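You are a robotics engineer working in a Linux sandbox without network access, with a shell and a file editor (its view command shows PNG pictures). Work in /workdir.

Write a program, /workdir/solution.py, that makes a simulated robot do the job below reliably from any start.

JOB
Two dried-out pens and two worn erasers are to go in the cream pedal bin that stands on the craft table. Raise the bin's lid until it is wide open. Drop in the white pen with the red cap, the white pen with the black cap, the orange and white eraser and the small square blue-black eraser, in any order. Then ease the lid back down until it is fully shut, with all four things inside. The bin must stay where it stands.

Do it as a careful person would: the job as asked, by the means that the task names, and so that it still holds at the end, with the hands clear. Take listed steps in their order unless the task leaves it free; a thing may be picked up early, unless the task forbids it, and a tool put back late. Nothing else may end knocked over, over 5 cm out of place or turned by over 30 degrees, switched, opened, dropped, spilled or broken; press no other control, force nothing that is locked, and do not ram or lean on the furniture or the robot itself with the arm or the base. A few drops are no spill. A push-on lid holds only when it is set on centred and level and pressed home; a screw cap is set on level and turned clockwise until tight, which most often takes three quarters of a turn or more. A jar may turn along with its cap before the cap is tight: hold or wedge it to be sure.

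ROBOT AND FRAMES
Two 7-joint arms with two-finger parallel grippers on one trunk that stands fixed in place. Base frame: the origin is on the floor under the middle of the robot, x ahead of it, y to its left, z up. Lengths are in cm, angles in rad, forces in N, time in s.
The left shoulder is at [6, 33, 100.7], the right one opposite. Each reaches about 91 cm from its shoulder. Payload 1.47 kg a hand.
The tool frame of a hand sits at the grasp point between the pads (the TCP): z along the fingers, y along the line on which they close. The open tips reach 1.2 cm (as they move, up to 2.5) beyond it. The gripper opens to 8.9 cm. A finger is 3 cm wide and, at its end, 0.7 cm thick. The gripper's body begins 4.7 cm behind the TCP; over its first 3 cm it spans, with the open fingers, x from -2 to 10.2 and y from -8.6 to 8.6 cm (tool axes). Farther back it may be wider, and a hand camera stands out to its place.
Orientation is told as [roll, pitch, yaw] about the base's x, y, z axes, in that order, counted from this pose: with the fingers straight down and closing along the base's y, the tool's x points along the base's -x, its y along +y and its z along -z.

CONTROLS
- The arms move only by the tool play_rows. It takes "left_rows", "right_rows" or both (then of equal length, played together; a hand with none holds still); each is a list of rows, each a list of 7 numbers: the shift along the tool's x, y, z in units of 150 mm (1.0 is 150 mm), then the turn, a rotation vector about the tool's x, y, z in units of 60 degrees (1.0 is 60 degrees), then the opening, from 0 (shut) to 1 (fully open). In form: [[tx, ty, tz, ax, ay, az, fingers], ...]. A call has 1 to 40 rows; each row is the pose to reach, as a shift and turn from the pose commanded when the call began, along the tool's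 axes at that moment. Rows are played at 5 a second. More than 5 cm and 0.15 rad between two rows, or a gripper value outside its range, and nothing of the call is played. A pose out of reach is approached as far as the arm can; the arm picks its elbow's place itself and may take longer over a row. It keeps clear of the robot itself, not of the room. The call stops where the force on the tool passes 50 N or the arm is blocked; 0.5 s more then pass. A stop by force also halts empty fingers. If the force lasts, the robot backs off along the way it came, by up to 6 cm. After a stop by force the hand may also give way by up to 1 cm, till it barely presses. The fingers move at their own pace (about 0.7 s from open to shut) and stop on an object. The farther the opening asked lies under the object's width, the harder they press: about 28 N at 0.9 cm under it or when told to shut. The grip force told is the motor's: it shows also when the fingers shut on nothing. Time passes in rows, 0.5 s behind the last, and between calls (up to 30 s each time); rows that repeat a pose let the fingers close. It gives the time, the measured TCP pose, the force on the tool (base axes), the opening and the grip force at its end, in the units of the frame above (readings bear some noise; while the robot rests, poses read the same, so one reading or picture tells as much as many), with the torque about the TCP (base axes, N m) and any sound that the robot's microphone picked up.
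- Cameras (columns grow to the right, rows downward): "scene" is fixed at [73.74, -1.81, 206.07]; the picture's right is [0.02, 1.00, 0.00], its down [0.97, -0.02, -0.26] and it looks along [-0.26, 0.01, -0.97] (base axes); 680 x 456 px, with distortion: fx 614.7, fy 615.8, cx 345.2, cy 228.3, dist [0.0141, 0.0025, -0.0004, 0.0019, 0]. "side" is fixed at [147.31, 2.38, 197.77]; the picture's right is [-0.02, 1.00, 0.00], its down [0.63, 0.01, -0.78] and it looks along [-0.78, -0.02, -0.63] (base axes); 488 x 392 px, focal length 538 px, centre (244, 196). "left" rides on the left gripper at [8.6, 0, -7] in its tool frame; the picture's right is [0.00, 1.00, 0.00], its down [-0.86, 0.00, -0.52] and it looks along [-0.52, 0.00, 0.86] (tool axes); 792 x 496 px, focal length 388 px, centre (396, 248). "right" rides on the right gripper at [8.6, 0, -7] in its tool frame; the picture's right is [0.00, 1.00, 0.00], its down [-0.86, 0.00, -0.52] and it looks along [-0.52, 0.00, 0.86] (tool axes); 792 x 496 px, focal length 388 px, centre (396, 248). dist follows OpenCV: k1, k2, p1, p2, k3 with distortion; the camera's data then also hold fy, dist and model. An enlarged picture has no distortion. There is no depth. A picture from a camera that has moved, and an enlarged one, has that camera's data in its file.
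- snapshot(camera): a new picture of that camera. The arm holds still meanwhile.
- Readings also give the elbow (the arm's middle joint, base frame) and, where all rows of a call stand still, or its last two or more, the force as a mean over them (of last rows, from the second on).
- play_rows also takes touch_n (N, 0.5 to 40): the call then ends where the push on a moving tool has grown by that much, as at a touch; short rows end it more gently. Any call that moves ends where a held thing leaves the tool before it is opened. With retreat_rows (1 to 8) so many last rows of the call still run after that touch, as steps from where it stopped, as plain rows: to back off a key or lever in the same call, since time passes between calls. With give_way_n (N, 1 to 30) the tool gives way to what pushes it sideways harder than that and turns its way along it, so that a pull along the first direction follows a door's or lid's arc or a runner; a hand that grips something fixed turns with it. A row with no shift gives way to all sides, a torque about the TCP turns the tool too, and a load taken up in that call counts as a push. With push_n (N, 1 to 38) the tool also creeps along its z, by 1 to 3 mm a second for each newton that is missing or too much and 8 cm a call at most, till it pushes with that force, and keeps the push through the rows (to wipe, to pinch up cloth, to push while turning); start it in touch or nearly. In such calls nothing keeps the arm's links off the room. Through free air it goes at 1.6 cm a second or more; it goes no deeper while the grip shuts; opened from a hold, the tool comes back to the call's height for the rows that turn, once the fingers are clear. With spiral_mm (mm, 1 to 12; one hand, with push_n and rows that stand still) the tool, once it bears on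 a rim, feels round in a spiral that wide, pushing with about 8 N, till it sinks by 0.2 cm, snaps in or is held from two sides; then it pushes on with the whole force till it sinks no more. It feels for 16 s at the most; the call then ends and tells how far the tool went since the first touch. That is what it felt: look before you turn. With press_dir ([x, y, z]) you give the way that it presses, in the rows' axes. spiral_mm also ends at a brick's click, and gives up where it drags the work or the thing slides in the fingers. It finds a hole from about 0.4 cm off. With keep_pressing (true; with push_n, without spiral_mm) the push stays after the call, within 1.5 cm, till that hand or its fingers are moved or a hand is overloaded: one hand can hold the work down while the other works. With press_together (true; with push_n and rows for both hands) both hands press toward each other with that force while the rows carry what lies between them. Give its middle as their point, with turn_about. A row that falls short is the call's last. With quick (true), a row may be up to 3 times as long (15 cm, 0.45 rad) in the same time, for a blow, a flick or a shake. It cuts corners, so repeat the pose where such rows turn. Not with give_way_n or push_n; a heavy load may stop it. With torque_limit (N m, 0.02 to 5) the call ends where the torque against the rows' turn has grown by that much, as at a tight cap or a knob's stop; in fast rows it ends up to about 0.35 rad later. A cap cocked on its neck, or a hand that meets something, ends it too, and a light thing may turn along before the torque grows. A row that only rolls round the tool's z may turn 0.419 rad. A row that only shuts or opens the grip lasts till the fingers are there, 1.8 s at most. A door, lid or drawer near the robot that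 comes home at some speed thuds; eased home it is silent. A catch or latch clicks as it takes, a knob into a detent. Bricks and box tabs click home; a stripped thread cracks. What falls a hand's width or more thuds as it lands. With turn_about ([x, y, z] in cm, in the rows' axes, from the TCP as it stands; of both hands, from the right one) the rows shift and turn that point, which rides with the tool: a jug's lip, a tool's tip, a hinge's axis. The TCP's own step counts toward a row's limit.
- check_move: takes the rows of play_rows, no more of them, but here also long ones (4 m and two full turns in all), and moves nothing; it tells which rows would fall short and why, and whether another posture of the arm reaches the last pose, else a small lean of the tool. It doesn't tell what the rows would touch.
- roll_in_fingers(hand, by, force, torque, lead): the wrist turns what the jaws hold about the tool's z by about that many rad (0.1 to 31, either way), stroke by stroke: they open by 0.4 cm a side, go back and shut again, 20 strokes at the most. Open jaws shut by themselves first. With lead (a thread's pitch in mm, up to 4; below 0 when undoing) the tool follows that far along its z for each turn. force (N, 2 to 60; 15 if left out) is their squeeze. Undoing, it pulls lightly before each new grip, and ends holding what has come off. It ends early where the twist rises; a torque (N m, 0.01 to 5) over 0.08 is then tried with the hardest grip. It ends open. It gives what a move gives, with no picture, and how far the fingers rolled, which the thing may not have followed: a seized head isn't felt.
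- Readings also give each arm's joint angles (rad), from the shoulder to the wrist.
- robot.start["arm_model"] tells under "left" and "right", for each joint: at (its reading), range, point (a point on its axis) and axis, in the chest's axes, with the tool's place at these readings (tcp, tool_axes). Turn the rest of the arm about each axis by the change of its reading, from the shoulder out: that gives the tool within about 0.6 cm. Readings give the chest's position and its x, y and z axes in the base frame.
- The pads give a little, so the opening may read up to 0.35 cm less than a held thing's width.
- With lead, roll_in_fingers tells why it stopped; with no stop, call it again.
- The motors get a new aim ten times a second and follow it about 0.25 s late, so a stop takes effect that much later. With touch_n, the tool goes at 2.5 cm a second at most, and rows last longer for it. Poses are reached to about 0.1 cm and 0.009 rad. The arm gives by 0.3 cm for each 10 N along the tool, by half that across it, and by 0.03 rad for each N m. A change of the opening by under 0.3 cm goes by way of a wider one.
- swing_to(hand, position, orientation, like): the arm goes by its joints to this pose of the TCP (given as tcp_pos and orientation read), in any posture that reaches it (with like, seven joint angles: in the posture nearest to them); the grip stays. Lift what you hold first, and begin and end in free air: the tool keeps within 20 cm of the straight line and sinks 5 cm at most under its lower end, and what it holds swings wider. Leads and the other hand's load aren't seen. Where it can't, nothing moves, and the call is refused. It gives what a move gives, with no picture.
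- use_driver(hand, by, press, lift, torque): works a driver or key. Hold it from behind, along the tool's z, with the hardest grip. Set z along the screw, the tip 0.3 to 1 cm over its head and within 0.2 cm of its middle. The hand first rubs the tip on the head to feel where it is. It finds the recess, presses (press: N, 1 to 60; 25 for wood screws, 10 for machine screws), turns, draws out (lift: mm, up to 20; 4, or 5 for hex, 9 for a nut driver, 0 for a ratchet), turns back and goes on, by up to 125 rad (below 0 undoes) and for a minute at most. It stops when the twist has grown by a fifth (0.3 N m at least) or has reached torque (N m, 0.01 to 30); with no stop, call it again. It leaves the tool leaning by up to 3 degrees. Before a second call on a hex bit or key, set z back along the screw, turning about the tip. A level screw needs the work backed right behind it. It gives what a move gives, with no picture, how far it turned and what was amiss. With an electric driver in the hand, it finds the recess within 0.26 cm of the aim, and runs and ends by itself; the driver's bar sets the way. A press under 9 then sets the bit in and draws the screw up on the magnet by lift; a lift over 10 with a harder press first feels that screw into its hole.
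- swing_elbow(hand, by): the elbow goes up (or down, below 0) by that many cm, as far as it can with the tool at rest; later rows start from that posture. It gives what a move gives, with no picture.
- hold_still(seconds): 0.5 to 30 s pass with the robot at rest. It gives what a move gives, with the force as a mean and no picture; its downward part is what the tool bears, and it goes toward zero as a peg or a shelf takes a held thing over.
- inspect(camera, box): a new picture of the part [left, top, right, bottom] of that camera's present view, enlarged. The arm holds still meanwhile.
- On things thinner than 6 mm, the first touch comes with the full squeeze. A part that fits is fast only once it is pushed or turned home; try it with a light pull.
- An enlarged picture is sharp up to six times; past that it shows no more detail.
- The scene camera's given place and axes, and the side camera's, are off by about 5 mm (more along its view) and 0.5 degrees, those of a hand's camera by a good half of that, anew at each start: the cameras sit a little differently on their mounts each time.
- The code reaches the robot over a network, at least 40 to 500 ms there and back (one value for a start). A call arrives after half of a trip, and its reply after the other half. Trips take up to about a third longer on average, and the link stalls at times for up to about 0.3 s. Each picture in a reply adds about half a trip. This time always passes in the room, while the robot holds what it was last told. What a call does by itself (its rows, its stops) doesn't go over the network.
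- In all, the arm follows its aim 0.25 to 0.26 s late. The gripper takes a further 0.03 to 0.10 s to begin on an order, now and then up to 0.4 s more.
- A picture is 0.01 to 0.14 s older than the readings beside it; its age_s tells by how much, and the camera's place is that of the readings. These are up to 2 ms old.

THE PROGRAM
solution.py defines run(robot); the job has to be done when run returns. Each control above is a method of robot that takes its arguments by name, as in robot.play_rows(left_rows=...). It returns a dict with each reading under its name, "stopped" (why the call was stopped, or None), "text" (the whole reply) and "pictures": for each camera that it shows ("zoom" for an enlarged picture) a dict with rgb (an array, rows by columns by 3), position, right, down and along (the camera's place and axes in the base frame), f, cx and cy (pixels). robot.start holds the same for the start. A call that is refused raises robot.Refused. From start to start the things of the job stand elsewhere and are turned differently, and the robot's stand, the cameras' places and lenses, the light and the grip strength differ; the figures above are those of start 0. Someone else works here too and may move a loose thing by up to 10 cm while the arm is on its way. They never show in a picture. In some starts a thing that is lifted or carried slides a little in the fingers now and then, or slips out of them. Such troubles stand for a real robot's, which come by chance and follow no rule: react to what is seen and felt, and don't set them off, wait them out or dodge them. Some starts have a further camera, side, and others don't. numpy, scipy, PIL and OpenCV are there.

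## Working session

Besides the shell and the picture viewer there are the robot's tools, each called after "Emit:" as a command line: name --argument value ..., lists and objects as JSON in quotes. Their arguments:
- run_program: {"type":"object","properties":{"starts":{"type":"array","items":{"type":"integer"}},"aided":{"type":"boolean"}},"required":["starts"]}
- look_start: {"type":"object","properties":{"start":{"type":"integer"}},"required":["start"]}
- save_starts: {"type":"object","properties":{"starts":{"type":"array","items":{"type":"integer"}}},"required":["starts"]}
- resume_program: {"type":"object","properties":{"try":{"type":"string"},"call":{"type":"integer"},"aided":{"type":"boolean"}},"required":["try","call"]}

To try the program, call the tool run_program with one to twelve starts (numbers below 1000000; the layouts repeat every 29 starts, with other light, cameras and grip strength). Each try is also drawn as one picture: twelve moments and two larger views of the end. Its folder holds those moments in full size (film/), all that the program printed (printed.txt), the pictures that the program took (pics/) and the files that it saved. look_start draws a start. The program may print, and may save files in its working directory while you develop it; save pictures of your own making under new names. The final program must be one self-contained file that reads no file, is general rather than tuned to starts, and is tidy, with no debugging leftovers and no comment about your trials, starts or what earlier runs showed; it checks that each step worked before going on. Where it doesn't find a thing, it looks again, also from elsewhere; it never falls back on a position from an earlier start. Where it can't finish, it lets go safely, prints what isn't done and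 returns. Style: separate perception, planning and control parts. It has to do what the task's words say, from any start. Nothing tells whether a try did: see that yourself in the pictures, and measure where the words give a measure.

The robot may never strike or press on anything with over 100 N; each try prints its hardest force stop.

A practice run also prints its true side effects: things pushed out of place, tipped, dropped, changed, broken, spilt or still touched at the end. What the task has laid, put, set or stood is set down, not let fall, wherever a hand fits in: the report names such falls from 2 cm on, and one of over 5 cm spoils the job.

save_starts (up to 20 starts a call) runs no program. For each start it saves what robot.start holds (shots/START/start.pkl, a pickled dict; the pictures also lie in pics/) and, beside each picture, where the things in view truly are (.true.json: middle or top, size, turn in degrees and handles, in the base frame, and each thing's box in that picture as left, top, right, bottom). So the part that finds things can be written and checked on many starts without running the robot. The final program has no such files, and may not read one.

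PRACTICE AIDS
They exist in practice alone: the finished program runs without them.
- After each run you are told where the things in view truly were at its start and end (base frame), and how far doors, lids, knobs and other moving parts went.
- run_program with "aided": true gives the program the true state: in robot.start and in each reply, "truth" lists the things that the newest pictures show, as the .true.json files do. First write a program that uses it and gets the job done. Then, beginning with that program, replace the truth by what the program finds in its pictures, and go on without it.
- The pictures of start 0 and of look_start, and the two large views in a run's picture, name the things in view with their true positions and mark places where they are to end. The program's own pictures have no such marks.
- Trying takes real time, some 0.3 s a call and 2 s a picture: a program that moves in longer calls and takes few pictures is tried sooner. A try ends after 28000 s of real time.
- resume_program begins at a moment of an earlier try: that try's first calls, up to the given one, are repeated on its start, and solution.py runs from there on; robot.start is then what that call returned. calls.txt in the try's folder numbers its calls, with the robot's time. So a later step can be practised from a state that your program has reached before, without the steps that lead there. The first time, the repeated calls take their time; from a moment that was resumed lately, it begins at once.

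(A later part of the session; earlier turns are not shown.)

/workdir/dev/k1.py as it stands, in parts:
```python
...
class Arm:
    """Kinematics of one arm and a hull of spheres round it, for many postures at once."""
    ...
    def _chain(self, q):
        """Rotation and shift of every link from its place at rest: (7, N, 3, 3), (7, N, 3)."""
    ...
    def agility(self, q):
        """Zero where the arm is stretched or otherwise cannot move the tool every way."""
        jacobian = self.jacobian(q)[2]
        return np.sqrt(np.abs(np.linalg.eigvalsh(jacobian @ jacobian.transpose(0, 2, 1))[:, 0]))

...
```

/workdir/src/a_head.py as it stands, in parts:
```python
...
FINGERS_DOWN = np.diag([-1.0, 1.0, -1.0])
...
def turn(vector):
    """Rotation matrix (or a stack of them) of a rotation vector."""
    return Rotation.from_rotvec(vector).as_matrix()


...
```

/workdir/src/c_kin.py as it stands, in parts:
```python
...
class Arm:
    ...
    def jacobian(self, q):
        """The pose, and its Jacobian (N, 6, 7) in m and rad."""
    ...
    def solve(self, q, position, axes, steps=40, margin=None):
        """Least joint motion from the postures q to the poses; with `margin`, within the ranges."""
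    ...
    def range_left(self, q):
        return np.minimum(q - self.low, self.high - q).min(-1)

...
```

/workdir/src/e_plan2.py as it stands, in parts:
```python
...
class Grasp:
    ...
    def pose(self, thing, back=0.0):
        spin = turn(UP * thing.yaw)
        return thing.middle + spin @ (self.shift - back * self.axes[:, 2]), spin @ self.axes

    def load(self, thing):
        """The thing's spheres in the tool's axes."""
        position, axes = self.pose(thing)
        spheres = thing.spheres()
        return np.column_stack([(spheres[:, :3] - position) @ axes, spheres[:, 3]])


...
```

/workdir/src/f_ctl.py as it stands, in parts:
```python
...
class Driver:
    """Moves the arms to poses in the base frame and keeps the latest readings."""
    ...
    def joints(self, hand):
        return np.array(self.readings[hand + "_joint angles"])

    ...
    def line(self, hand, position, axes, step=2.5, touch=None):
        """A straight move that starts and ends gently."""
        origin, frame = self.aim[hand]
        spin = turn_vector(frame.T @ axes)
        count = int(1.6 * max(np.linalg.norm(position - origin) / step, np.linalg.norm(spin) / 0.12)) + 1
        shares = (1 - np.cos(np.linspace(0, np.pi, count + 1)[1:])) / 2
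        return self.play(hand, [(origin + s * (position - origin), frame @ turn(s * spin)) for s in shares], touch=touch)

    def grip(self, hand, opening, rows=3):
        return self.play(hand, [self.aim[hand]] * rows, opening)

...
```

Emit:
run_program --starts '[16,17,26,3]' --aided true

```text
start 16: the program crashed; ended at 19 s after 11 calls; force stops 0; side effects: none; picture: runs/009_start16/film.png
truly, at the start (base frame, cm): pedal bin lid middle [64.9, -5.0, 112.3], turned to -0.0 degrees (shut 0.0, open 94.0); eraser middle [46.6, 8.8, 76.6], turned 153.0 degrees; pedal bin middle [65.0, -5.0, 93.2], turned -90.0 degrees; navy eraser block middle [45.0, -13.6, 76.6], turned -72.0 degrees; black fine liner middle [47.1, -24.7, 76.6], turned 0.0 degrees; red fine liner middle [46.0, 26.4, 76.6], turned 0.0 degrees
truly, at the end (base frame, cm): pedal bin lid middle [64.9, -5.0, 112.3], turned to -0.0 degrees (shut 0.0, open 94.0); eraser middle [46.6, 8.8, 76.6], turned 153.0 degrees; pedal bin middle [65.0, -5.0, 93.2], turned -90.0 degrees; navy eraser block middle [45.0, -13.6, 76.6], turned -72.0 degrees; black fine liner middle [47.1, -24.7, 76.6], turned 0.0 degrees; red fine liner middle [46.0, 26.4, 76.6], turned 0.0 degrees; pedal middle [50.0, -5.0, 79.9], turned to -0.0 degrees (shut 0.0, open 6.0); black fine liner cap middle [47.2, -19.3, 76.6], turned 0.0 degrees
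truly, parts that move: pedal bin lid turns from 0 (shut) to 94 (open) degrees: -0 at the start, -0 to -0 on the way, -0 at the end; pedal turns from 0 (shut) to 6 (open) degrees: -0 at the start, -0 to -0 on the way, -0 at the end
lid right 6.7 [ 84. -10.] [99. 32.]
swing failed right [ 1.26 -1.   -0.7   2.14 -0.34  0.83 -0.95] [ 0.82  -0.766 -0.518  2.147  0.236  0.808 -1.363] None
swing failed right [ 1.64 -1.52 -1.23  2.37 -0.29  0.67 -2.56] [ 1.531 -1.22  -1.216  2.375  0.23   0.661 -2.948] None
swing failed right [ 1.64 -1.52 -1.23  2.37 -0.29  0.67 -2.56] [ 1.536 -1.236 -1.216  2.375  0.201  0.656 -2.923] None
cpu 3.036880551
Traceback (most recent call last):
  File "solution.py", line 915, in run
    j.lid(True)
    ~~~~~^^^^^^
  File "solution.py", line 866, in lid
    assert self.travel(h,p.posture)
           ~~~~~~~~~~~^^^^^^^^^^^^^
AssertionError

start 17: the program crashed; ended at 17 s after 11 calls; force stops 0; side effects: none; picture: runs/009_start17/film.png
truly, at the start (base frame, cm): pedal bin lid middle [59.9, -30.0, 112.3], turned to -0.0 degrees (shut 0.0, open 94.0); eraser middle [63.5, -13.4, 76.6], turned 17.0 degrees; pedal bin middle [60.0, -30.0, 93.2], turned -90.0 degrees; navy eraser block middle [47.1, -51.5, 76.6], turned 123.0 degrees; black fine liner middle [42.1, -49.7, 76.6], turned 0.0 degrees; red fine liner middle [41.0, 1.4, 76.6], turned 0.0 degrees; pedal middle [45.0, -30.0, 79.9], turned to -0.0 degrees (shut 0.0, open 6.0)
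truly, at the end (base frame, cm): pedal bin lid middle [59.9, -30.0, 112.3], turned to -0.0 degrees (shut 0.0, open 94.0); eraser middle [63.5, -13.4, 76.6], turned 17.0 degrees; pedal bin middle [60.0, -30.0, 93.2], turned -90.0 degrees; navy eraser block middle [47.1, -51.5, 76.6], turned 123.0 degrees; black fine liner middle [42.1, -49.7, 76.6], turned 0.0 degrees; red fine liner middle [41.0, 1.4, 76.6], turned 0.0 degrees; pedal middle [45.0, -30.0, 79.9], turned to -0.0 degrees (shut 0.0, open 6.0); black fine liner cap middle [42.2, -44.3, 76.6], turned 0.0 degrees
truly, parts that move: pedal bin lid turns from 0 (shut) to 94 (open) degrees: -0 at the start, -0 to -0 on the way, -0 at the end; pedal turns from 0 (shut) to 6 (open) degrees: -0 at the start, -0 to -0 on the way, -0 at the end
lid right 4.1 [ 70. -15.] [95. 30.]
swing failed right [ 0.96 -1.56 -1.13  2.32 -0.13  1.15 -2.66] [ 0.813 -1.227 -1.161  2.313  0.23   1.175 -2.976] None
swing failed right [ 0.96 -1.56 -1.13  2.32 -0.13  1.15 -2.66] [ 0.813 -1.225 -1.159  2.311  0.23   1.175 -2.974] None
swing failed right [ 0.96 -1.56 -1.13  2.32 -0.13  1.15 -2.66] [ 0.813 -1.225 -1.159  2.311  0.23   1.175 -2.974] None
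cpu 2.661506989
Traceback (most recent call last):
  File "solution.py", line 915, in run
    j.lid(True)
    ~~~~~^^^^^^
  File "solution.py", line 866, in lid
    assert self.travel(h,p.posture)
           ~~~~~~~~~~~^^^^^^^^^^^^^
AssertionError

start 26: the program crashed; ended at 194 s after 110 calls; force stops 0; side effects: none; picture: runs/009_start26/film.png
truly, at the start (base frame, cm): pedal bin lid middle [67.1, -1.0, 112.3], turned to -0.0 degrees (shut 0.0, open 94.0); eraser middle [44.2, 11.0, 76.6], turned -80.0 degrees; pedal bin middle [67.0, -1.0, 93.2], turned 93.0 degrees; navy eraser block middle [57.6, -27.4, 76.6], turned -130.0 degrees; black fine liner middle [47.1, -24.7, 76.6], turned 0.0 degrees; red fine liner middle [46.0, 26.4, 76.6], turned 0.0 degrees
truly, at the end (base frame, cm): pedal bin lid middle [52.2, -1.7, 123.4], turned to 94.0 degrees (shut 0.0, open 94.0); eraser middle [72.2, -1.9, 79.0], turned -49.0 degrees; pedal bin middle [67.0, -1.0, 93.2], turned 93.0 degrees; navy eraser block middle [60.4, 6.5, 79.8], turned -124.0 degrees; black fine liner middle [74.7, -5.5, 79.8], turned -34.0 degrees; red fine liner middle [68.0, -5.9, 79.0], turned 70.0 degrees
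truly, parts that move: pedal bin lid turns from 0 (shut) to 94 (open) degrees: -0 at the start, -0 to 94 on the way, 94 at the end; pedal turns from 0 (shut) to 6 (open) degrees: -0 at the start, -0 to -0 on the way, -0 at the end; stamping platform lid turns from 0 (shut) to 115 (open) degrees: -0.2 at the start, -0.2 to -0.2 on the way, -0.2 at the end; heat tool switch slides from 0 (shut) to 8 (open) mm: 0 at the start, 0 to 0 on the way, 0 at the end; stamp cleaner pump slides from 0 (shut) to 6 (open) mm: -0 at the start, -0 to -0 on the way, -0 at the end
90.4 [88.7] [-0.1, 1.0, -0.2] 1.90 1.81 0.06 [ 1.2 -0.2 -0.9  1.7  1.4  1.  -1.6]
True 94.0 [92.4] [0.3, -0.7, -0.2] 1.90 1.81 0.09 [ 1.3 -0.3 -0.9  1.7  1.4  0.9 -1.6]
out True
lid 94.0 [67.0, -1.0, 93.2] 93.0
pen with the red cap left 0.7 0.0 3.3 w 1.15 [ 0.  0. -1.] [46.    26.75  76.575]
 grip True 1.12 27.6 [-0.6, 0.3, -0.6] [ 0.         -0.01       -0.05999091]
 lift True 1.12 None
 drop 3.7 [ 67.8   0.4 113.2] [ 0.19 -0.67 -0.72]
 at True 1.09 None
  ['heard: thud']
pen with the black cap left 6.0 4.5 5.2 w 1.15 [ 0.   -0.18 -0.98] [ 47.1   -24.35   76.575]
 grip True 1.1 27.6 [-0.2, 0.8, 0.4] [-0.05478457  0.032436   -0.01786299]
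 lift True 1.1 None
 drop 4.4 [ 68.6   0.3 109. ] [ 0.27 -0.52 -0.81]
 at True 1.1 None
  ['heard: thud, thud']
orange and white eraser left 1.0 0.3 3.0 w 2.2 [ 0.21 -0.   -0.98] [44.2 11.  76.6]
 grip True 2.2 27.8 [-0.2, -0.3, -0.5] [-0.03032371 -0.08501541 -0.02691641]
 lift True 2.2 None
 drop 2.9 [ 67.6   0.3 112.8] [ 0.24 -0.62 -0.74]
 at True 2.2 None
  ['heard: thud']
blue-black eraser left 2.5 1.1 3.8 w 2.8 [ 0.    0.42 -0.91] [ 57.6 -27.4  76.6]
 grip True 2.81 27.3 [0.5, 0.3, -0.4] [-0.01924478  0.06832837  0.03099255]
 lift True 2.81 None
 drop 4.4 [ 67.2  -0.  112.3] [ 0.32 -0.67 -0.67]
swing failed left [ 2.61 -1.23 -1.1   1.32 -1.17  1.27 -0.67] [ 2.501 -0.965 -1.377  1.353 -0.768  1.052 -0.803] None
swing failed left [ 2.61 -1.23 -1.1   1.32 -1.17  1.27 -0.67] [ 2.499 -0.965 -1.374  1.354 -0.768  1.052 -0.803] None
swing failed left [ 2.61 -1.23 -1.1   1.32 -1.17  1.27 -0.67] [ 2.494 -0.944 -1.395  1.356 -0.737  1.037 -0.817] None
 at False 2.81 None
  ['heard: thud']
lid left 6.3 [99. -0.] [96. -6.]
swing failed left [ 2.13 -1.37 -0.92  1.93 -0.4   0.49 -0.66] [ 1.148 -0.881 -0.571  1.695 -0.532  2.173 -2.347] None
swing failed left [ 2.13 -1.37 -0.92  1.93 -0.4   0.49 -0.66] [ 1.148 -0.881 -0.571  1.695 -0.532  2.173 -2.347] None
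swing failed left [ 2.13 -1.37 -0.92  1.93 -0.4   0.49 -0.66] [ 1.148 -0.881 -0.571  1.695 -0.532  2.173 -2.347] None
cpu 14.495742729
Traceback (most recent call last):
  File "solution.py", line 921, in run
    j.lid(False)
    ~~~~~^^^^^^^
  File "solution.py", line 866, in lid
    assert self.travel(h,p.posture)
           ~~~~~~~~~~~^^^^^^^^^^^^^
AssertionError

start 3: the program crashed; ended at 20 s after 12 calls; force stops 0; side effects: none; picture: runs/009_start3/film.png
truly, at the start (base frame, cm): pedal bin lid middle [53.7, 4.9, 112.3], turned to -0.0 degrees (shut 0.0, open 94.0); eraser middle [44.4, 42.0, 76.6], turned 177.0 degrees; pedal bin middle [53.8, 4.9, 93.2], turned -85.0 degrees; navy eraser block middle [45.9, -31.1, 76.6], turned 143.0 degrees; black fine liner middle [37.1, -19.7, 76.6], turned 0.0 degrees; red fine liner middle [36.0, 31.4, 76.6], turned 0.0 degrees
truly, at the end (base frame, cm): pedal bin lid middle [53.7, 4.9, 112.3], turned to -0.0 degrees (shut 0.0, open 94.0); eraser middle [44.4, 42.0, 76.6], turned 177.0 degrees; pedal bin middle [53.8, 4.9, 93.2], turned -85.0 degrees; navy eraser block middle [45.9, -31.1, 76.6], turned 143.0 degrees; black fine liner middle [37.1, -19.7, 76.6], turned 0.0 degrees; red fine liner middle [36.0, 31.4, 76.6], turned 0.0 degrees; pedal middle [38.9, 3.6, 79.9], turned to -0.0 degrees (shut 0.0, open 6.0); red fine liner cap middle [36.0, 36.7, 76.6], turned 0.0 degrees
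truly, parts that move: pedal bin lid turns from 0 (shut) to 94 (open) degrees: -0 at the start, -0 to -0 on the way, -0 at the end; pedal turns from 0 (shut) to 6 (open) degrees: -0 at the start, -0 to -0 on the way, -0 at the end
lid left 1.2 [-90. -13.] [-95.   3.]
swing failed left [ 1.34 -1.48 -1.04  2.7  -0.08  0.62 -2.56] [ 1.192 -1.26  -0.93   2.693  0.368  0.663 -2.892] None
swing failed left [ 1.34 -1.48 -1.04  2.7  -0.08  0.62 -2.56] [ 1.194 -1.26  -0.929  2.693  0.368  0.665 -2.89 ] None
swing failed left [ 1.34 -1.48 -1.04  2.7  -0.08  0.62 -2.56] [ 1.204 -1.274 -0.937  2.693  0.34   0.66  -2.871] None
cpu 3.816804161
Traceback (most recent call last):
  File "solution.py", line 915, in run
    j.lid(True)
    ~~~~~^^^^^^
  File "solution.py", line 866, in lid
    assert self.travel(h,p.posture)
           ~~~~~~~~~~~^^^^^^^^^^^^^
AssertionError
```

```bash
cd /workdir && for s in 16 17 3; do echo == $s; cat runs/009_start$s/calls.txt | cut -c1-400; done; echo; sed -n 1,200p runs/009_start26/calls.txt | grep -n swing | cut -c1-300 | tail -12; python -c "
import pickle
st=pickle.load(open('shots/16/start.pkl','rb'))
for h in ('left','right'):
    print(h, st['arm_model'][h])
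"
```

```text
== 16
1 1.2 s swing_to
2 2.4 s swing_to
3 6.8 s swing_to
4 8.7 s swing_to
5 8.8 s snapshot
6 11.1 s swing_to
7 11.2 s snapshot
8 12.9 s play_rows
9 15.9 s swing_to
10 18.5 s swing_to
11 19.3 s swing_to
== 17
1 1.3 s swing_to
2 2.7 s swing_to
3 7.4 s swing_to
4 7.6 s snapshot
5 9.0 s swing_to
6 9.3 s snapshot
7 11.1 s play_rows
8 13.1 s swing_to
9 14.8 s swing_to
10 15.7 s swing_to
11 16.6 s swing_to
== 3
1 1.2 s swing_to
2 2.4 s swing_to
3 7.0 s swing_to
4 7.2 s snapshot
5 9.4 s swing_to
6 11.5 s swing_to
7 11.6 s snapshot
8 13.3 s play_rows
9 15.7 s swing_to
10 18.2 s swing_to
11 19.1 s swing_to
12 19.9 s swing_to

78:78 141.5 s swing_to
79:79 143.6 s swing_to
80:80 145.1 s swing_to
86:86 156.1 s swing_to
87:87 158.3 s swing_to
88:88 160.4 s swing_to
97:97 175.1 s swing_to
98:98 177.6 s swing_to
99:99 178.8 s swing_to
100:100 180.5 s swing_to
101:101 181.5 s swing_to
105:105 188.0 s swing_to
left {'at': [1.51966, -0.895, -0.57002, 1.69314, -0.54053, 2.18306, -2.33508], 'range': [[-3.05433, 3.05433], [-2.02458, 2.05949], [-3.05433, 3.05433], [-0.05236, 3.15905], [-3.05433, 3.05433], [-1.65806, 3.10669], [-3.05433, 3.05433]], 'point': [[6.0, 33.0, 0.0], [6.0, 33.0, 0.0], [4.83, 55.83, 18.33], [7.8, 53.21, 21.78], [27.43, 38.54, 46.92], [27.43, 38.54, 46.92], [32.7, 33.05, 37.23]], 'axis': [[0.0, 0.0, -1.0], [0.9987, 0.0511, 0.0], [0.0399, -0.7792, -0.6255], [0.8236, 0.3801, -0.421], [-0.5664, 0.5898, -0.5756], [0.7213, 0.6926, -0.0002], [-0.0006, 0.001, 1.0]], 'slides': [False, False, False, False, False, False, False], 'tcp': [32.71, 33.03, 22.25], 'tool_axes': [[-1.0, -0.0008, -0.0006], [-0.0008, 1.0, -0.001], [0.0006, -0.001, -1.0]]}
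right {'at': [1.05366, -0.70127, -0.49724, 1.73049, -0.34994, 2.02476, -2.63929], 'range': [[-3.05433, 3.05433], [-2.02458, 2.05949], [-3.05433, 3.05433], [-0.05236, 3.15905], [-3.05433, 3.05433], [-1.65806, 3.10669], [-3.05433, 3.05433]], 'point': [[6.0, -33.0, 0.0], [6.0, -33.0, 0.0], [-3.34, -49.43, 22.39], [0.57, -47.6, 25.36], [26.04, -36.65, 46.92], [26.04, -36.65, 46.92], [32.7, -32.99, 37.22]], 'axis': [[0.0, 0.0, 1.0], [-0.8693, 0.4944, 0.0], [-0.3189, -0.5608, 0.7641], [-0.5839, 0.7513, 0.3077], [0.7878, 0.4327, 0.4383], [-0.4812, 0.8766, -0.0004], [0.0, -0.0005, -1.0]], 'slides': [False, False, False, False, False, False, False], 'tcp': [32.7, -33.0, 22.24], 'tool_axes': [[-1.0, 0.0003, 0.0], [0.0003, 1.0, -0.0005], [0.0, -0.0005, -1.0]]}
```

View /workdir/runs/009_start17/film.png

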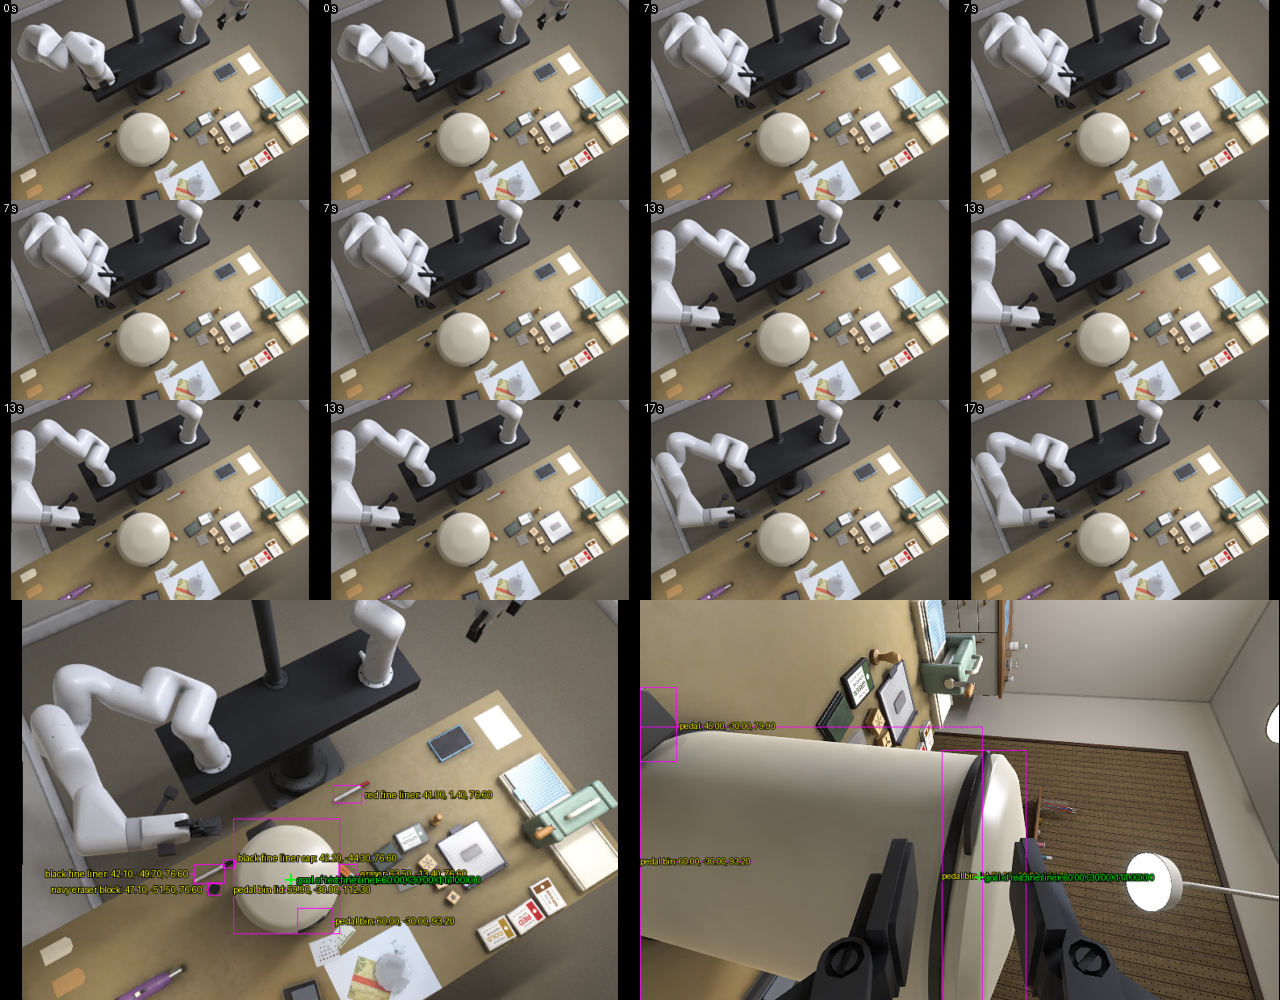

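```bash
cd /workdir && cp solution.py dev/sol_aided_v1.py && cat > dev/job_sw.py <<'EOF'

import pickle, time
class View:
    def __init__(s,name,p): s.name=name; s.p=p
def run(robot):
    d=Driver(robot); h='right'; arm=d.arms[h]
    def sw(q,tag=''):
        (position,), (axes,) = arm.pose(q)
        o = Rotation.from_matrix(axes @ FINGERS_DOWN).as_euler("xyz")
        try:
            r=robot.swing_to(hand=h, position=position.tolist(), orientation=o.tolist(), like=q.tolist())
        except robot.Refused as e:
            print(tag,'REF',q.round(2),e); return
        d.readings.update(r); d.aim[h]=d.pose(h)
        print(tag,q.round(2),d.joints(h).round(2),'%.2f'%np.abs(q-d.joints(h)).max(),r[h+'_elbow'],r['t'])
        return r
    r=sw(arm.rest+np.eye(7)[0]*-.6); print(r['text'])
    q0=np.array([0.813,-1.227,-1.161,2.313,0.23,1.175,-2.976])
    sw((q0+d.joints(h))/2)
    r=sw(q0)
    (p,),(a,)=arm.pose(q0)
    for sgn in (1,-1):
        q=q0.copy(); prev=None
        for k in range(9):
            n=np.linalg.svd(arm.jacobian(q)[2][0])[2][-1]
            n*=np.sign(n[1])*-sgn if prev is None else np.sign(n@prev); prev=n
            q=arm.solve(q+.17*n,p,a)[0][0]
            if arm.range_left(q)<0: break
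            r=sw(q,'%d %d'%(sgn,k))
            if k==3 and r: print(r['text'])
        sw(q0)
    for by in (-3,-3,-3,-3,9):
        r=robot.swing_elbow(hand=h,by=by); d.readings.update(r); print(by,d.joints(h),r[h+'_elbow'],r['text'][:150])
EOF
cat src/a_head.py src/c_kin.py src/d_plan.py src/e_plan2.py src/f_ctl.py dev/job_sw.py > solution.py
```

```text
(no output)
```

Emit:
run_program --starts '[17]' --aided true

```text
start 17: the program ran to its end; ended at 19 s after 18 calls; force stops 0; side effects: none; picture: runs/010_start17/film.png
truly, at the start (base frame, cm): pedal bin lid middle [59.9, -30.0, 112.3], turned to -0.0 degrees (shut 0.0, open 94.0); eraser middle [63.5, -13.4, 76.6], turned 17.0 degrees; pedal bin middle [60.0, -30.0, 93.2], turned -90.0 degrees; navy eraser block middle [47.1, -51.5, 76.6], turned 123.0 degrees; black fine liner middle [42.1, -49.7, 76.6], turned 0.0 degrees; red fine liner middle [41.0, 1.4, 76.6], turned 0.0 degrees; pedal middle [45.0, -30.0, 79.9], turned to -0.0 degrees (shut 0.0, open 6.0)
truly, at the end (base frame, cm): pedal bin lid middle [59.9, -30.0, 112.3], turned to -0.0 degrees (shut 0.0, open 94.0); eraser middle [63.5, -13.4, 76.6], turned 17.0 degrees; pedal bin middle [60.0, -30.0, 93.2], turned -90.0 degrees; navy eraser block middle [47.1, -51.5, 76.6], turned 123.0 degrees; black fine liner middle [42.1, -49.7, 76.6], turned 0.0 degrees; red fine liner middle [41.0, 1.4, 76.6], turned 0.0 degrees; pedal middle [45.0, -30.0, 79.9], turned to -0.0 degrees (shut 0.0, open 6.0); black fine liner cap middle [42.2, -44.3, 76.6], turned 0.0 degrees
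truly, parts that move: pedal bin lid turns from 0 (shut) to 94 (open) degrees: -0 at the start, -0 to -0 on the way, -0 at the end; pedal turns from 0 (shut) to 6 (open) degrees: -0 at the start, -0 to -0 on the way, -0 at the end
-0.1, 0.1]
left_torque: [0.01, 0.01, 0.01]
left_gripper_width: 8.89
left_grasp_force: 0.0
left_joint angles: [1.52, -0.895, -0.571, 1.693, -0.541, 2.183, -2.335]
left_elbow: [7.53, 53.1, 122.45]
right_tcp_pos: [40.84, -40.03, 113.14]
right_orientation: [1.318, 0.002, -0.354]
right_contact_force: [-0.3, -0.5, 0.7]
right_torque: [0.0, -0.03, 0.03]
right_gripper_width: 8.86
right_grasp_force: 0.0
right_joint angles: [0.81, -1.218, -1.161, 2.313, 0.239, 1.178, -2.985]
right_elbow: [-8.86, -55.78, 112.79]
chest position: [0.01, -0.01, 100.72]
chest axes: [[1.0, 0.0, 0.0], [0.0, 1.0, 0.0], [0.0, 0.0, 1.0]]
1 4 [ 1.03 -1.7  -1.11  2.31 -0.27  1.19 -2.54] [ 0.81 -1.22 -1.16  2.31  0.24  1.18 -2.98] 0.51 [-8.86, -55.78, 112.79] 8.9
1 5 [ 1.08 -1.79 -1.08  2.3  -0.37  1.22 -2.45] [ 0.81 -1.22 -1.16  2.31  0.24  1.18 -2.98] 0.61 [-8.86, -55.78, 112.79] 9.9
1 6 [ 1.14 -1.88 -1.04  2.3  -0.46  1.26 -2.37] [ 0.81 -1.22 -1.16  2.31  0.24  1.18 -2.98] 0.70 [-8.86, -55.78, 112.79] 10.9
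1 7 [ 1.2  -1.97 -1.    2.29 -0.54  1.3  -2.3 ] [ 0.81 -1.22 -1.16  2.31  0.24  1.18 -2.98] 0.78 [-8.86, -55.78, 112.79] 11.8
 [ 0.81 -1.23 -1.16  2.31  0.23  1.18 -2.98] [ 0.8  -1.19 -1.16  2.31  0.27  1.18 -3.01] 0.04 [-8.94, -55.23, 113.58] 12.7
 [ 0.81 -1.23 -1.16  2.31  0.23  1.18 -2.98] [ 0.8  -1.2  -1.16  2.31  0.26  1.18 -3.  ] 0.02 [-9.03, -55.49, 113.03] 13.6
-3 [ 0.848 -1.3   -1.159  2.316  0.154  1.161 -2.909] [-8.85, -57.02, 110.66] t: 14.6
left_tcp_pos: [32.71, 33.01, 122.95]
left_orientation: [-0.002, 0.0, 0.0]
left_contact_force: [0.1, 0.7, 0.2]
left_torque: [0.0, 0.02, -0.01]

-3 [ 0.888 -1.395 -1.154  2.318  0.054  1.152 -2.822] [-8.29, -58.14, 108.11] t: 15.7
left_tcp_pos: [32.71, 33.01, 122.95]
left_orientation: [-0.002, 0.0, 0.0]
left_contact_force: [0.2, 0.1, -0.6]
left_torque: [-0.01, 0.01, 0.02
-3 [ 0.937 -1.499 -1.141  2.316 -0.059  1.152 -2.723] [-7.48, -59.21, 105.03] t: 16.8
left_tcp_pos: [32.71, 33.01, 122.95]
left_orientation: [-0.002, 0.0, 0.0]
left_contact_force: [0.3, 0.2, -0.2]
left_torque: [-0.04, 0.02, 0.02
-3 [ 0.979 -1.592 -1.127  2.314 -0.159  1.162 -2.637] [-6.34, -59.83, 102.35] t: 17.8
left_tcp_pos: [32.71, 33.01, 122.95]
left_orientation: [-0.002, 0.0, 0.0]
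left_contact_force: [0.3, 0.9, -0.4]
left_torque: [0.01, 0.01, -0.01
9 [ 0.848 -1.304 -1.159  2.314  0.15   1.161 -2.908] [-8.76, -57.06, 110.49] t: 19.0
left_tcp_pos: [32.7, 33.03, 122.95]
left_orientation: [-0.002, 0.0, 0.0]
left_contact_force: [-0.4, 0.7, 0.0]
left_torque: [-0.05, 0.03, 0.01]
```

```bash
cd /workdir && grep -v -E "^(left_|right_|chest|t:)" runs/010_start17/printed.txt | cut -c1-330
```

```text
 [ 0.45 -0.7  -0.5   1.73 -0.35  2.02 -2.64] [ 0.46 -0.7  -0.5   1.73 -0.35  2.03 -2.64] 0.01 [-6.34, -42.01, 125.72] 1.7
 [ 0.64 -0.96 -0.83  2.02 -0.06  1.6  -2.81] [ 0.64 -0.96 -0.83  2.02 -0.06  1.6  -2.8 ] 0.00 [-9.43, -49.22, 120.33] 3.2
 [ 0.81 -1.23 -1.16  2.31  0.23  1.18 -2.98] [ 0.8  -1.18 -1.16  2.31  0.28  1.19 -3.02] 0.05 [-8.71, -55.16, 113.83] 4.5
1 0 [ 0.86 -1.32 -1.16  2.32  0.13  1.16 -2.89] [ 0.81 -1.22 -1.16  2.31  0.24  1.18 -2.98] 0.11 [-8.86, -55.78, 112.79] 5.4
1 1 [ 0.9  -1.42 -1.15  2.32  0.03  1.15 -2.8 ] [ 0.81 -1.22 -1.16  2.31  0.24  1.18 -2.98] 0.21 [-8.86, -55.78, 112.79] 6.3
1 2 [ 0.94 -1.51 -1.14  2.32 -0.07  1.15 -2.71] [ 0.81 -1.22 -1.16  2.31  0.24  1.18 -2.98] 0.31 [-8.86, -55.78, 112.79] 7.2
1 3 [ 0.98 -1.6  -1.13  2.32 -0.17  1.16 -2.62] [ 0.81 -1.22 -1.16  2.31  0.24  1.18 -2.98] 0.41 [-8.86, -55.78, 112.79] 8.0
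1 4 [ 1.03 -1.7  -1.11  2.31 -0.27  1.19 -2.54] [ 0.81 -1.22 -1.16  2.31  0.24  1.18 -2.98] 0.51 [-8.86, -55.78, 112.79] 8.9
1 5 [ 1.08 -1.79 -1.08  2.3  -0.37  1.22 -2.45] [ 0.81 -1.22 -1.16  2.31  0.24  1.18 -2.98] 0.61 [-8.86, -55.78, 112.79] 9.9
1 6 [ 1.14 -1.88 -1.04  2.3  -0.46  1.26 -2.37] [ 0.81 -1.22 -1.16  2.31  0.24  1.18 -2.98] 0.70 [-8.86, -55.78, 112.79] 10.9
1 7 [ 1.2  -1.97 -1.    2.29 -0.54  1.3  -2.3 ] [ 0.81 -1.22 -1.16  2.31  0.24  1.18 -2.98] 0.78 [-8.86, -55.78, 112.79] 11.8
 [ 0.81 -1.23 -1.16  2.31  0.23  1.18 -2.98] [ 0.8  -1.19 -1.16  2.31  0.27  1.18 -3.01] 0.04 [-8.94, -55.23, 113.58] 12.7
 [ 0.81 -1.23 -1.16  2.31  0.23  1.18 -2.98] [ 0.8  -1.2  -1.16  2.31  0.26  1.18 -3.  ] 0.02 [-9.03, -55.49, 113.03] 13.6
-3 [ 0.848 -1.3   -1.159  2.316  0.154  1.161 -2.909] [-8.85, -57.02, 110.66] t: 14.6

-3 [ 0.888 -1.395 -1.154  2.318  0.054  1.152 -2.822] [-8.29, -58.14, 108.11] t: 15.7
-3 [ 0.937 -1.499 -1.141  2.316 -0.059  1.152 -2.723] [-7.48, -59.21, 105.03] t: 16.8
-3 [ 0.979 -1.592 -1.127  2.314 -0.159  1.162 -2.637] [-6.34, -59.83, 102.35] t: 17.8
9 [ 0.848 -1.304 -1.159  2.314  0.15   1.161 -2.908] [-8.76, -57.06, 110.49] t: 19.0
```

```bash
cd /workdir && cat src/a_head.py src/c_kin.py src/d_plan.py src/e_plan2.py > dev/k1.py && cat > dev/t2.py <<'EOF'
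import sys; sys.path.insert(0,'dev')
from k1 import *
import pickle
np.set_printoptions(precision=2,suppress=True,linewidth=200)
def show(s,h,a,b):
    st=pickle.load(open(f'shots/{s}/start.pkl','rb')); arm=Arm(st,h)
    for q in (a,b):
        q=np.array(q); R,S=arm._chain(q)
        el=R[3,0]@arm.points[3]+S[3,0]; wr=R[4,0]@arm.points[4]+S[4,0]; p,ax=arm.pose(q)
        print(s,h,q,'elbow',el,'wrist',wr,'tcp',p[0],'z',ax[0][:,2],'ag %.3f'%arm.agility(q)[0])
    print()
show(16,'right',[1.26,-1.,-0.7,2.14,-0.34,0.83,-0.95],[0.82,-0.766,-0.518,2.147,0.236,0.808,-1.363])
show(16,'right',[1.64,-1.52,-1.23,2.37,-0.29,0.67,-2.56],[1.531,-1.22,-1.216,2.375,0.23,0.661,-2.948])
show(17,'right',[0.96,-1.56,-1.13,2.32,-0.13,1.15,-2.66],[0.813,-1.227,-1.161,2.313,0.23,1.175,-2.976])
show(3,'left',[1.34,-1.48,-1.04,2.7,-0.08,0.62,-2.56],[1.192,-1.26,-0.93,2.693,0.368,0.663,-2.892])
show(26,'left',[2.61,-1.23,-1.1,1.32,-1.17,1.27,-0.67],[2.501,-0.965,-1.377,1.353,-0.768,1.052,-0.803])
show(26,'left',[2.13,-1.37,-0.92,1.93,-0.4,0.49,-0.66],[1.148,-0.881,-0.571,1.695,-0.532,2.173,-2.347])
EOF
python dev/t2.py
```

```text
16 right [ 1.26 -1.   -0.7   2.14 -0.34  0.83 -0.95] elbow [  2.33 -55.44 119.91] wrist [ 29.84 -39.39 134.72] tcp [ 47.26 -21.54 128.05] z [ 0.54  0.66 -0.52] ag 0.181
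16 right [ 0.82 -0.77 -0.52  2.15  0.24  0.81 -1.36] elbow [ -3.73 -47.21 124.98] wrist [ 28.03 -37.1  136.05] tcp [ 47.19 -21.69 128.19] z [ 0.55  0.66 -0.52] ag 0.175

16 right [ 1.64 -1.52 -1.23  2.37 -0.29  0.67 -2.56] elbow [ 12.94 -61.76 103.95] wrist [ 39.27 -40.26 112.8 ] tcp [ 48.26 -16.06 112.53] z [ 0.11  0.98 -0.18] ag 0.203
16 right [ 1.53 -1.22 -1.22  2.38  0.23  0.66 -2.95] elbow [  9.83 -60.06 112.49] wrist [ 38.19 -39.55 115.42] tcp [ 48.11 -15.88 112.53] z [ 0.1   0.98 -0.18] ag 0.191

17 right [ 0.96 -1.56 -1.13  2.32 -0.13  1.15 -2.66] elbow [ -6.88 -59.71 103.28] wrist [ 25.81 -60.89 116.04] tcp [ 40.92 -40.14 113.21] z [ 0.34  0.9  -0.25] ag 0.200
17 right [ 0.81 -1.23 -1.16  2.31  0.23  1.18 -2.98] elbow [ -8.96 -55.84 112.57] wrist [ 25.44 -60.16 118.12] tcp [ 40.87 -40.06 113.14] z [ 0.34  0.91 -0.25] ag 0.190

3 left [ 1.34 -1.48 -1.04  2.7  -0.08  0.62 -2.56] elbow [  3.79  62.21 106.01] wrist [ 28.48  38.71 114.41] tcp [ 37.29  14.47 113.1 ] z [ 0.1  -0.97 -0.22] ag 0.179
3 left [ 1.19 -1.26 -0.93  2.69  0.37  0.66 -2.89] elbow [ -0.05  59.58 112.65] wrist [ 27.37  38.03 116.67] tcp [ 37.02  14.36 112.96] z [ 0.09 -0.97 -0.22] ag 0.169

26 left [ 2.61 -1.23 -1.1   1.32 -1.17  1.27 -0.67] elbow [ 31.5   42.56 112.73] wrist [ 54.54  23.8  131.44] tcp [ 65.68   3.29 120.38] z [ 0.32 -0.67 -0.67] ag 0.121
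26 left [ 2.5  -0.96 -1.38  1.35 -0.77  1.05 -0.8 ] elbow [ 27.94  42.92 118.21] wrist [ 53.64  23.2  131.75] tcp [ 65.59   3.3  120.46] z [ 0.32 -0.67 -0.67] ag 0.112

26 left [ 2.13 -1.37 -0.92  1.93 -0.4   0.49 -0.66] elbow [ 24.44  54.58 109.66] wrist [ 43.19  32.37 129.35] tcp [ 51.02   9.48 138.38] z [ 0.15 -0.98  0.11] ag 0.173
26 left [ 1.15 -0.88 -0.57  1.7  -0.53  2.17 -2.35] elbow [  0.48  52.21 122.75] wrist [ 24.28  45.32 147.61] tcp [ 31.15  42.15 122.92] z [-0.  0. -1.] ag 0.154
```

```bash
cd /workdir && cat > dev/job_sw.py <<'EOF'

import pickle, time
np.set_printoptions(precision=2,suppress=True,linewidth=200)
class View:
    def __init__(s,name,p): s.name=name; s.p=p
def run(robot):
    d=Driver(robot); h='left'; arm=d.arms[h]
    def el(q):
        R,S=arm._chain(q); return R[3,0]@arm.points[3]+S[3,0]
    def sw(q,tag=''):
        (position,), (axes,) = arm.pose(q)
        o = Rotation.from_matrix(axes @ FINGERS_DOWN).as_euler("xyz")
        try:
            r=robot.swing_to(hand=h, position=position.tolist(), orientation=o.tolist(), like=q.tolist())
        except robot.Refused as e:
            print(tag,'REF',q.round(2),e); return
        d.readings.update(r); d.aim[h]=d.pose(h)
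        print(tag,q.round(2),d.joints(h).round(2),'%.2f'%np.abs(q-d.joints(h)).max(),'el %.1f -> %.1f tcp %.1f'%(el(q)[2],el(d.joints(h))[2],position[2]),r['t'])
        return r
    def sweep(q0,n=6,step=.25):
        (p,),(a,)=arm.pose(q0)
        for sgn in (1,-1):
            q=q0.copy(); prev=None
            for k in range(n):
                nv=np.linalg.svd(arm.jacobian(q)[2][0])[2][-1]
                nv*=np.sign(nv[1])*-sgn if prev is None else np.sign(nv@prev); prev=nv
                q=arm.solve(q+step*nv,p,a)[0][0]
                if arm.range_left(q)<0: break
                sw(q,'%d %d'%(sgn,k))
            sw(q0)
    q1=np.array([1.148,-0.881,-0.571,1.695,-0.532,2.173,-2.347]); sw(q1)
    q2=np.array([2.13,-1.37,-0.92,1.93,-0.4,0.49,-0.66]); sw(q2); sw((q1+q2)/2); sw(q2); sw(q1)
    sweep(arm.rest.copy())
    # rows after elbow down
    r=robot.swing_elbow(hand=h,by=-12); d.readings.update(r); print('down',d.joints(h),r[h+'_elbow'])
    d.grip(h,8,15); print('still',d.joints(h))
    for sh in ([0,8,0],[0,-8,0],[0,0,10],[0,0,-10]):
        p,a=d.aim[h]; q=d.joints(h)
        for s in np.linspace(0,1,11)[1:]: q=arm.solve(q,p+s*np.array(sh),a,steps=4)[0][0]
        d.line(h,p+sh,a); print(sh,q,d.joints(h),d.readings[h+'_elbow'])
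    sw(arm.rest.copy())
    p,a=d.aim[h]; q=arm.solve(arm.rest,p+[-3,3,14],turn([0,-.9,0])@a)[0][0]
    sw(q); sweep(d.joints(h))
EOF
cat src/a_head.py src/c_kin.py src/d_plan.py src/e_plan2.py src/f_ctl.py dev/job_sw.py > solution.py
```

```text
(no output)
```

Emit:
run_program --starts '[17]' --aided true

```text
start 17: the program ran to its end; ended at 65 s after 41 calls; force stops 0; side effects: none; picture: runs/011_start17/film.png
truly, at the start (base frame, cm): pedal bin lid middle [59.9, -30.0, 112.3], turned to -0.0 degrees (shut 0.0, open 94.0); eraser middle [63.5, -13.4, 76.6], turned 17.0 degrees; pedal bin middle [60.0, -30.0, 93.2], turned -90.0 degrees; navy eraser block middle [47.1, -51.5, 76.6], turned 123.0 degrees; black fine liner middle [42.1, -49.7, 76.6], turned 0.0 degrees; red fine liner middle [41.0, 1.4, 76.6], turned 0.0 degrees; pedal middle [45.0, -30.0, 79.9], turned to -0.0 degrees (shut 0.0, open 6.0)
truly, at the end (base frame, cm): pedal bin lid middle [59.9, -30.0, 112.3], turned to -0.0 degrees (shut 0.0, open 94.0); eraser middle [63.5, -13.4, 76.6], turned 17.0 degrees; pedal bin middle [60.0, -30.0, 93.2], turned -90.0 degrees; navy eraser block middle [47.1, -51.5, 76.6], turned 123.0 degrees; black fine liner middle [42.1, -49.7, 76.6], turned 0.0 degrees; red fine liner middle [41.0, 1.4, 76.6], turned 0.0 degrees; pedal middle [45.0, -30.0, 79.9], turned to -0.0 degrees (shut 0.0, open 6.0)
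truly, parts that move: pedal bin lid turns from 0 (shut) to 94 (open) degrees: -0 at the start, -0 to -0 on the way, -0 at the end; pedal turns from 0 (shut) to 6 (open) degrees: -0 at the start, -0 to -0 on the way, -0 at the end
-1.3  -0.24  1.49 -0.87  2.84 -1.77] [24.36, 52.55, 113.51]
[0, -8, 0] [ 2.34 -1.25 -0.34  1.57 -0.8   2.68 -1.65] [ 2.33 -1.25 -0.35  1.57 -0.8   2.67 -1.67] [25.47, 50.81, 114.6]
[0, 0, 10] [ 2.4  -0.85 -0.37  1.   -1.    2.81 -1.96] [ 2.4  -0.84 -0.38  0.98 -1.    2.81 -1.98] [21.06, 44.09, 124.08]
[0, 0, -10] [ 2.33 -1.25 -0.35  1.58 -0.8   2.66 -1.67] [ 2.35 -1.25 -0.34  1.56 -0.81  2.68 -1.66] [25.67, 50.55, 114.42]
 [ 1.52 -0.9  -0.57  1.69 -0.54  2.18 -2.34] [ 1.49 -0.88 -0.57  1.7  -0.53  2.17 -2.36] 0.03 el 122.5 -> 122.9 tcp 123.0 46.5
 [ 1.41 -1.16 -0.05  1.89 -1.02  1.92 -2.39] [ 1.36 -1.16 -0.06  1.89 -0.99  1.89 -2.41] 0.05 el 117.2 -> 117.4 tcp 136.9 47.9
1 0 [ 1.53 -1.16 -0.03  1.87 -1.09  2.02 -2.34] [ 1.47 -1.16 -0.04  1.88 -1.06  1.97 -2.36] 0.06 el 117.3 -> 117.2 tcp 137.0 48.9
1 1 [ 1.71 -1.16 -0.    1.86 -1.18  2.15 -2.28] [ 1.63 -1.16 -0.01  1.87 -1.14  2.09 -2.31] 0.08 el 117.3 -> 117.2 tcp 137.0 50.0
1 2 [ 1.88 -1.15  0.03  1.84 -1.28  2.29 -2.23] [ 1.8  -1.16  0.02  1.85 -1.23  2.22 -2.26] 0.08 el 117.4 -> 117.3 tcp 137.0 51.0
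1 3 [ 2.05 -1.14  0.07  1.83 -1.38  2.43 -2.2 ] [ 1.95 -1.15  0.05  1.84 -1.32  2.35 -2.22] 0.10 el 117.6 -> 117.4 tcp 137.0 52.0
1 4 [ 2.22 -1.13  0.11  1.83 -1.48  2.58 -2.17] [ 2.1  -1.14  0.08  1.83 -1.41  2.48 -2.18] 0.12 el 118.0 -> 117.7 tcp 137.0 53.1
1 5 [ 2.39 -1.11  0.14  1.83 -1.59  2.72 -2.16] [ 2.45 -1.1   0.15  1.83 -1.64  2.77 -2.17] 0.06 el 118.4 -> 118.6 tcp 137.0 54.3
 [ 1.36 -1.16 -0.06  1.89 -0.99  1.89 -2.41] [ 1.32 -1.15 -0.07  1.89 -0.97  1.86 -2.42] 0.04 el 117.4 -> 117.4 tcp 137.0 56.5
-1 0 [ 1.18 -1.15 -0.08  1.9  -0.89  1.77 -2.48] [ 1.21 -1.15 -0.08  1.9  -0.91  1.79 -2.47] 0.03 el 117.5 -> 117.5 tcp 137.0 57.5
-1 1 [ 1.01 -1.14 -0.1   1.92 -0.78  1.66 -2.57] [ 1.01 -1.13 -0.1   1.92 -0.78  1.66 -2.56] 0.01 el 117.8 -> 117.9 tcp 137.0 58.5
-1 2 [ 0.83 -1.12 -0.11  1.94 -0.66  1.56 -2.66] [ 0.83 -1.12 -0.11  1.94 -0.66  1.56 -2.66] 0.00 el 118.1 -> 118.2 tcp 137.0 59.7
-1 3 [ 0.66 -1.11 -0.11  1.95 -0.54  1.47 -2.76] [ 0.67 -1.11 -0.11  1.95 -0.55  1.48 -2.75] 0.01 el 118.5 -> 118.5 tcp 137.0 60.7
-1 4 [ 0.49 -1.09 -0.11  1.96 -0.41  1.41 -2.86] [ 0.5  -1.09 -0.11  1.96 -0.42  1.41 -2.86] 0.01 el 118.8 -> 118.8 tcp 137.0 61.8
-1 5 [ 0.32 -1.08 -0.1   1.97 -0.28  1.36 -2.98] [ 0.35 -1.08 -0.1   1.97 -0.31  1.37 -2.95] 0.03 el 119.1 -> 119.1 tcp 137.0 62.8
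 [ 1.36 -1.16 -0.06  1.89 -0.99  1.89 -2.41] [ 1.32 -1.15 -0.07  1.89 -0.97  1.86 -2.42] 0.03 el 117.4 -> 117.4 tcp 137.0 64.7
```

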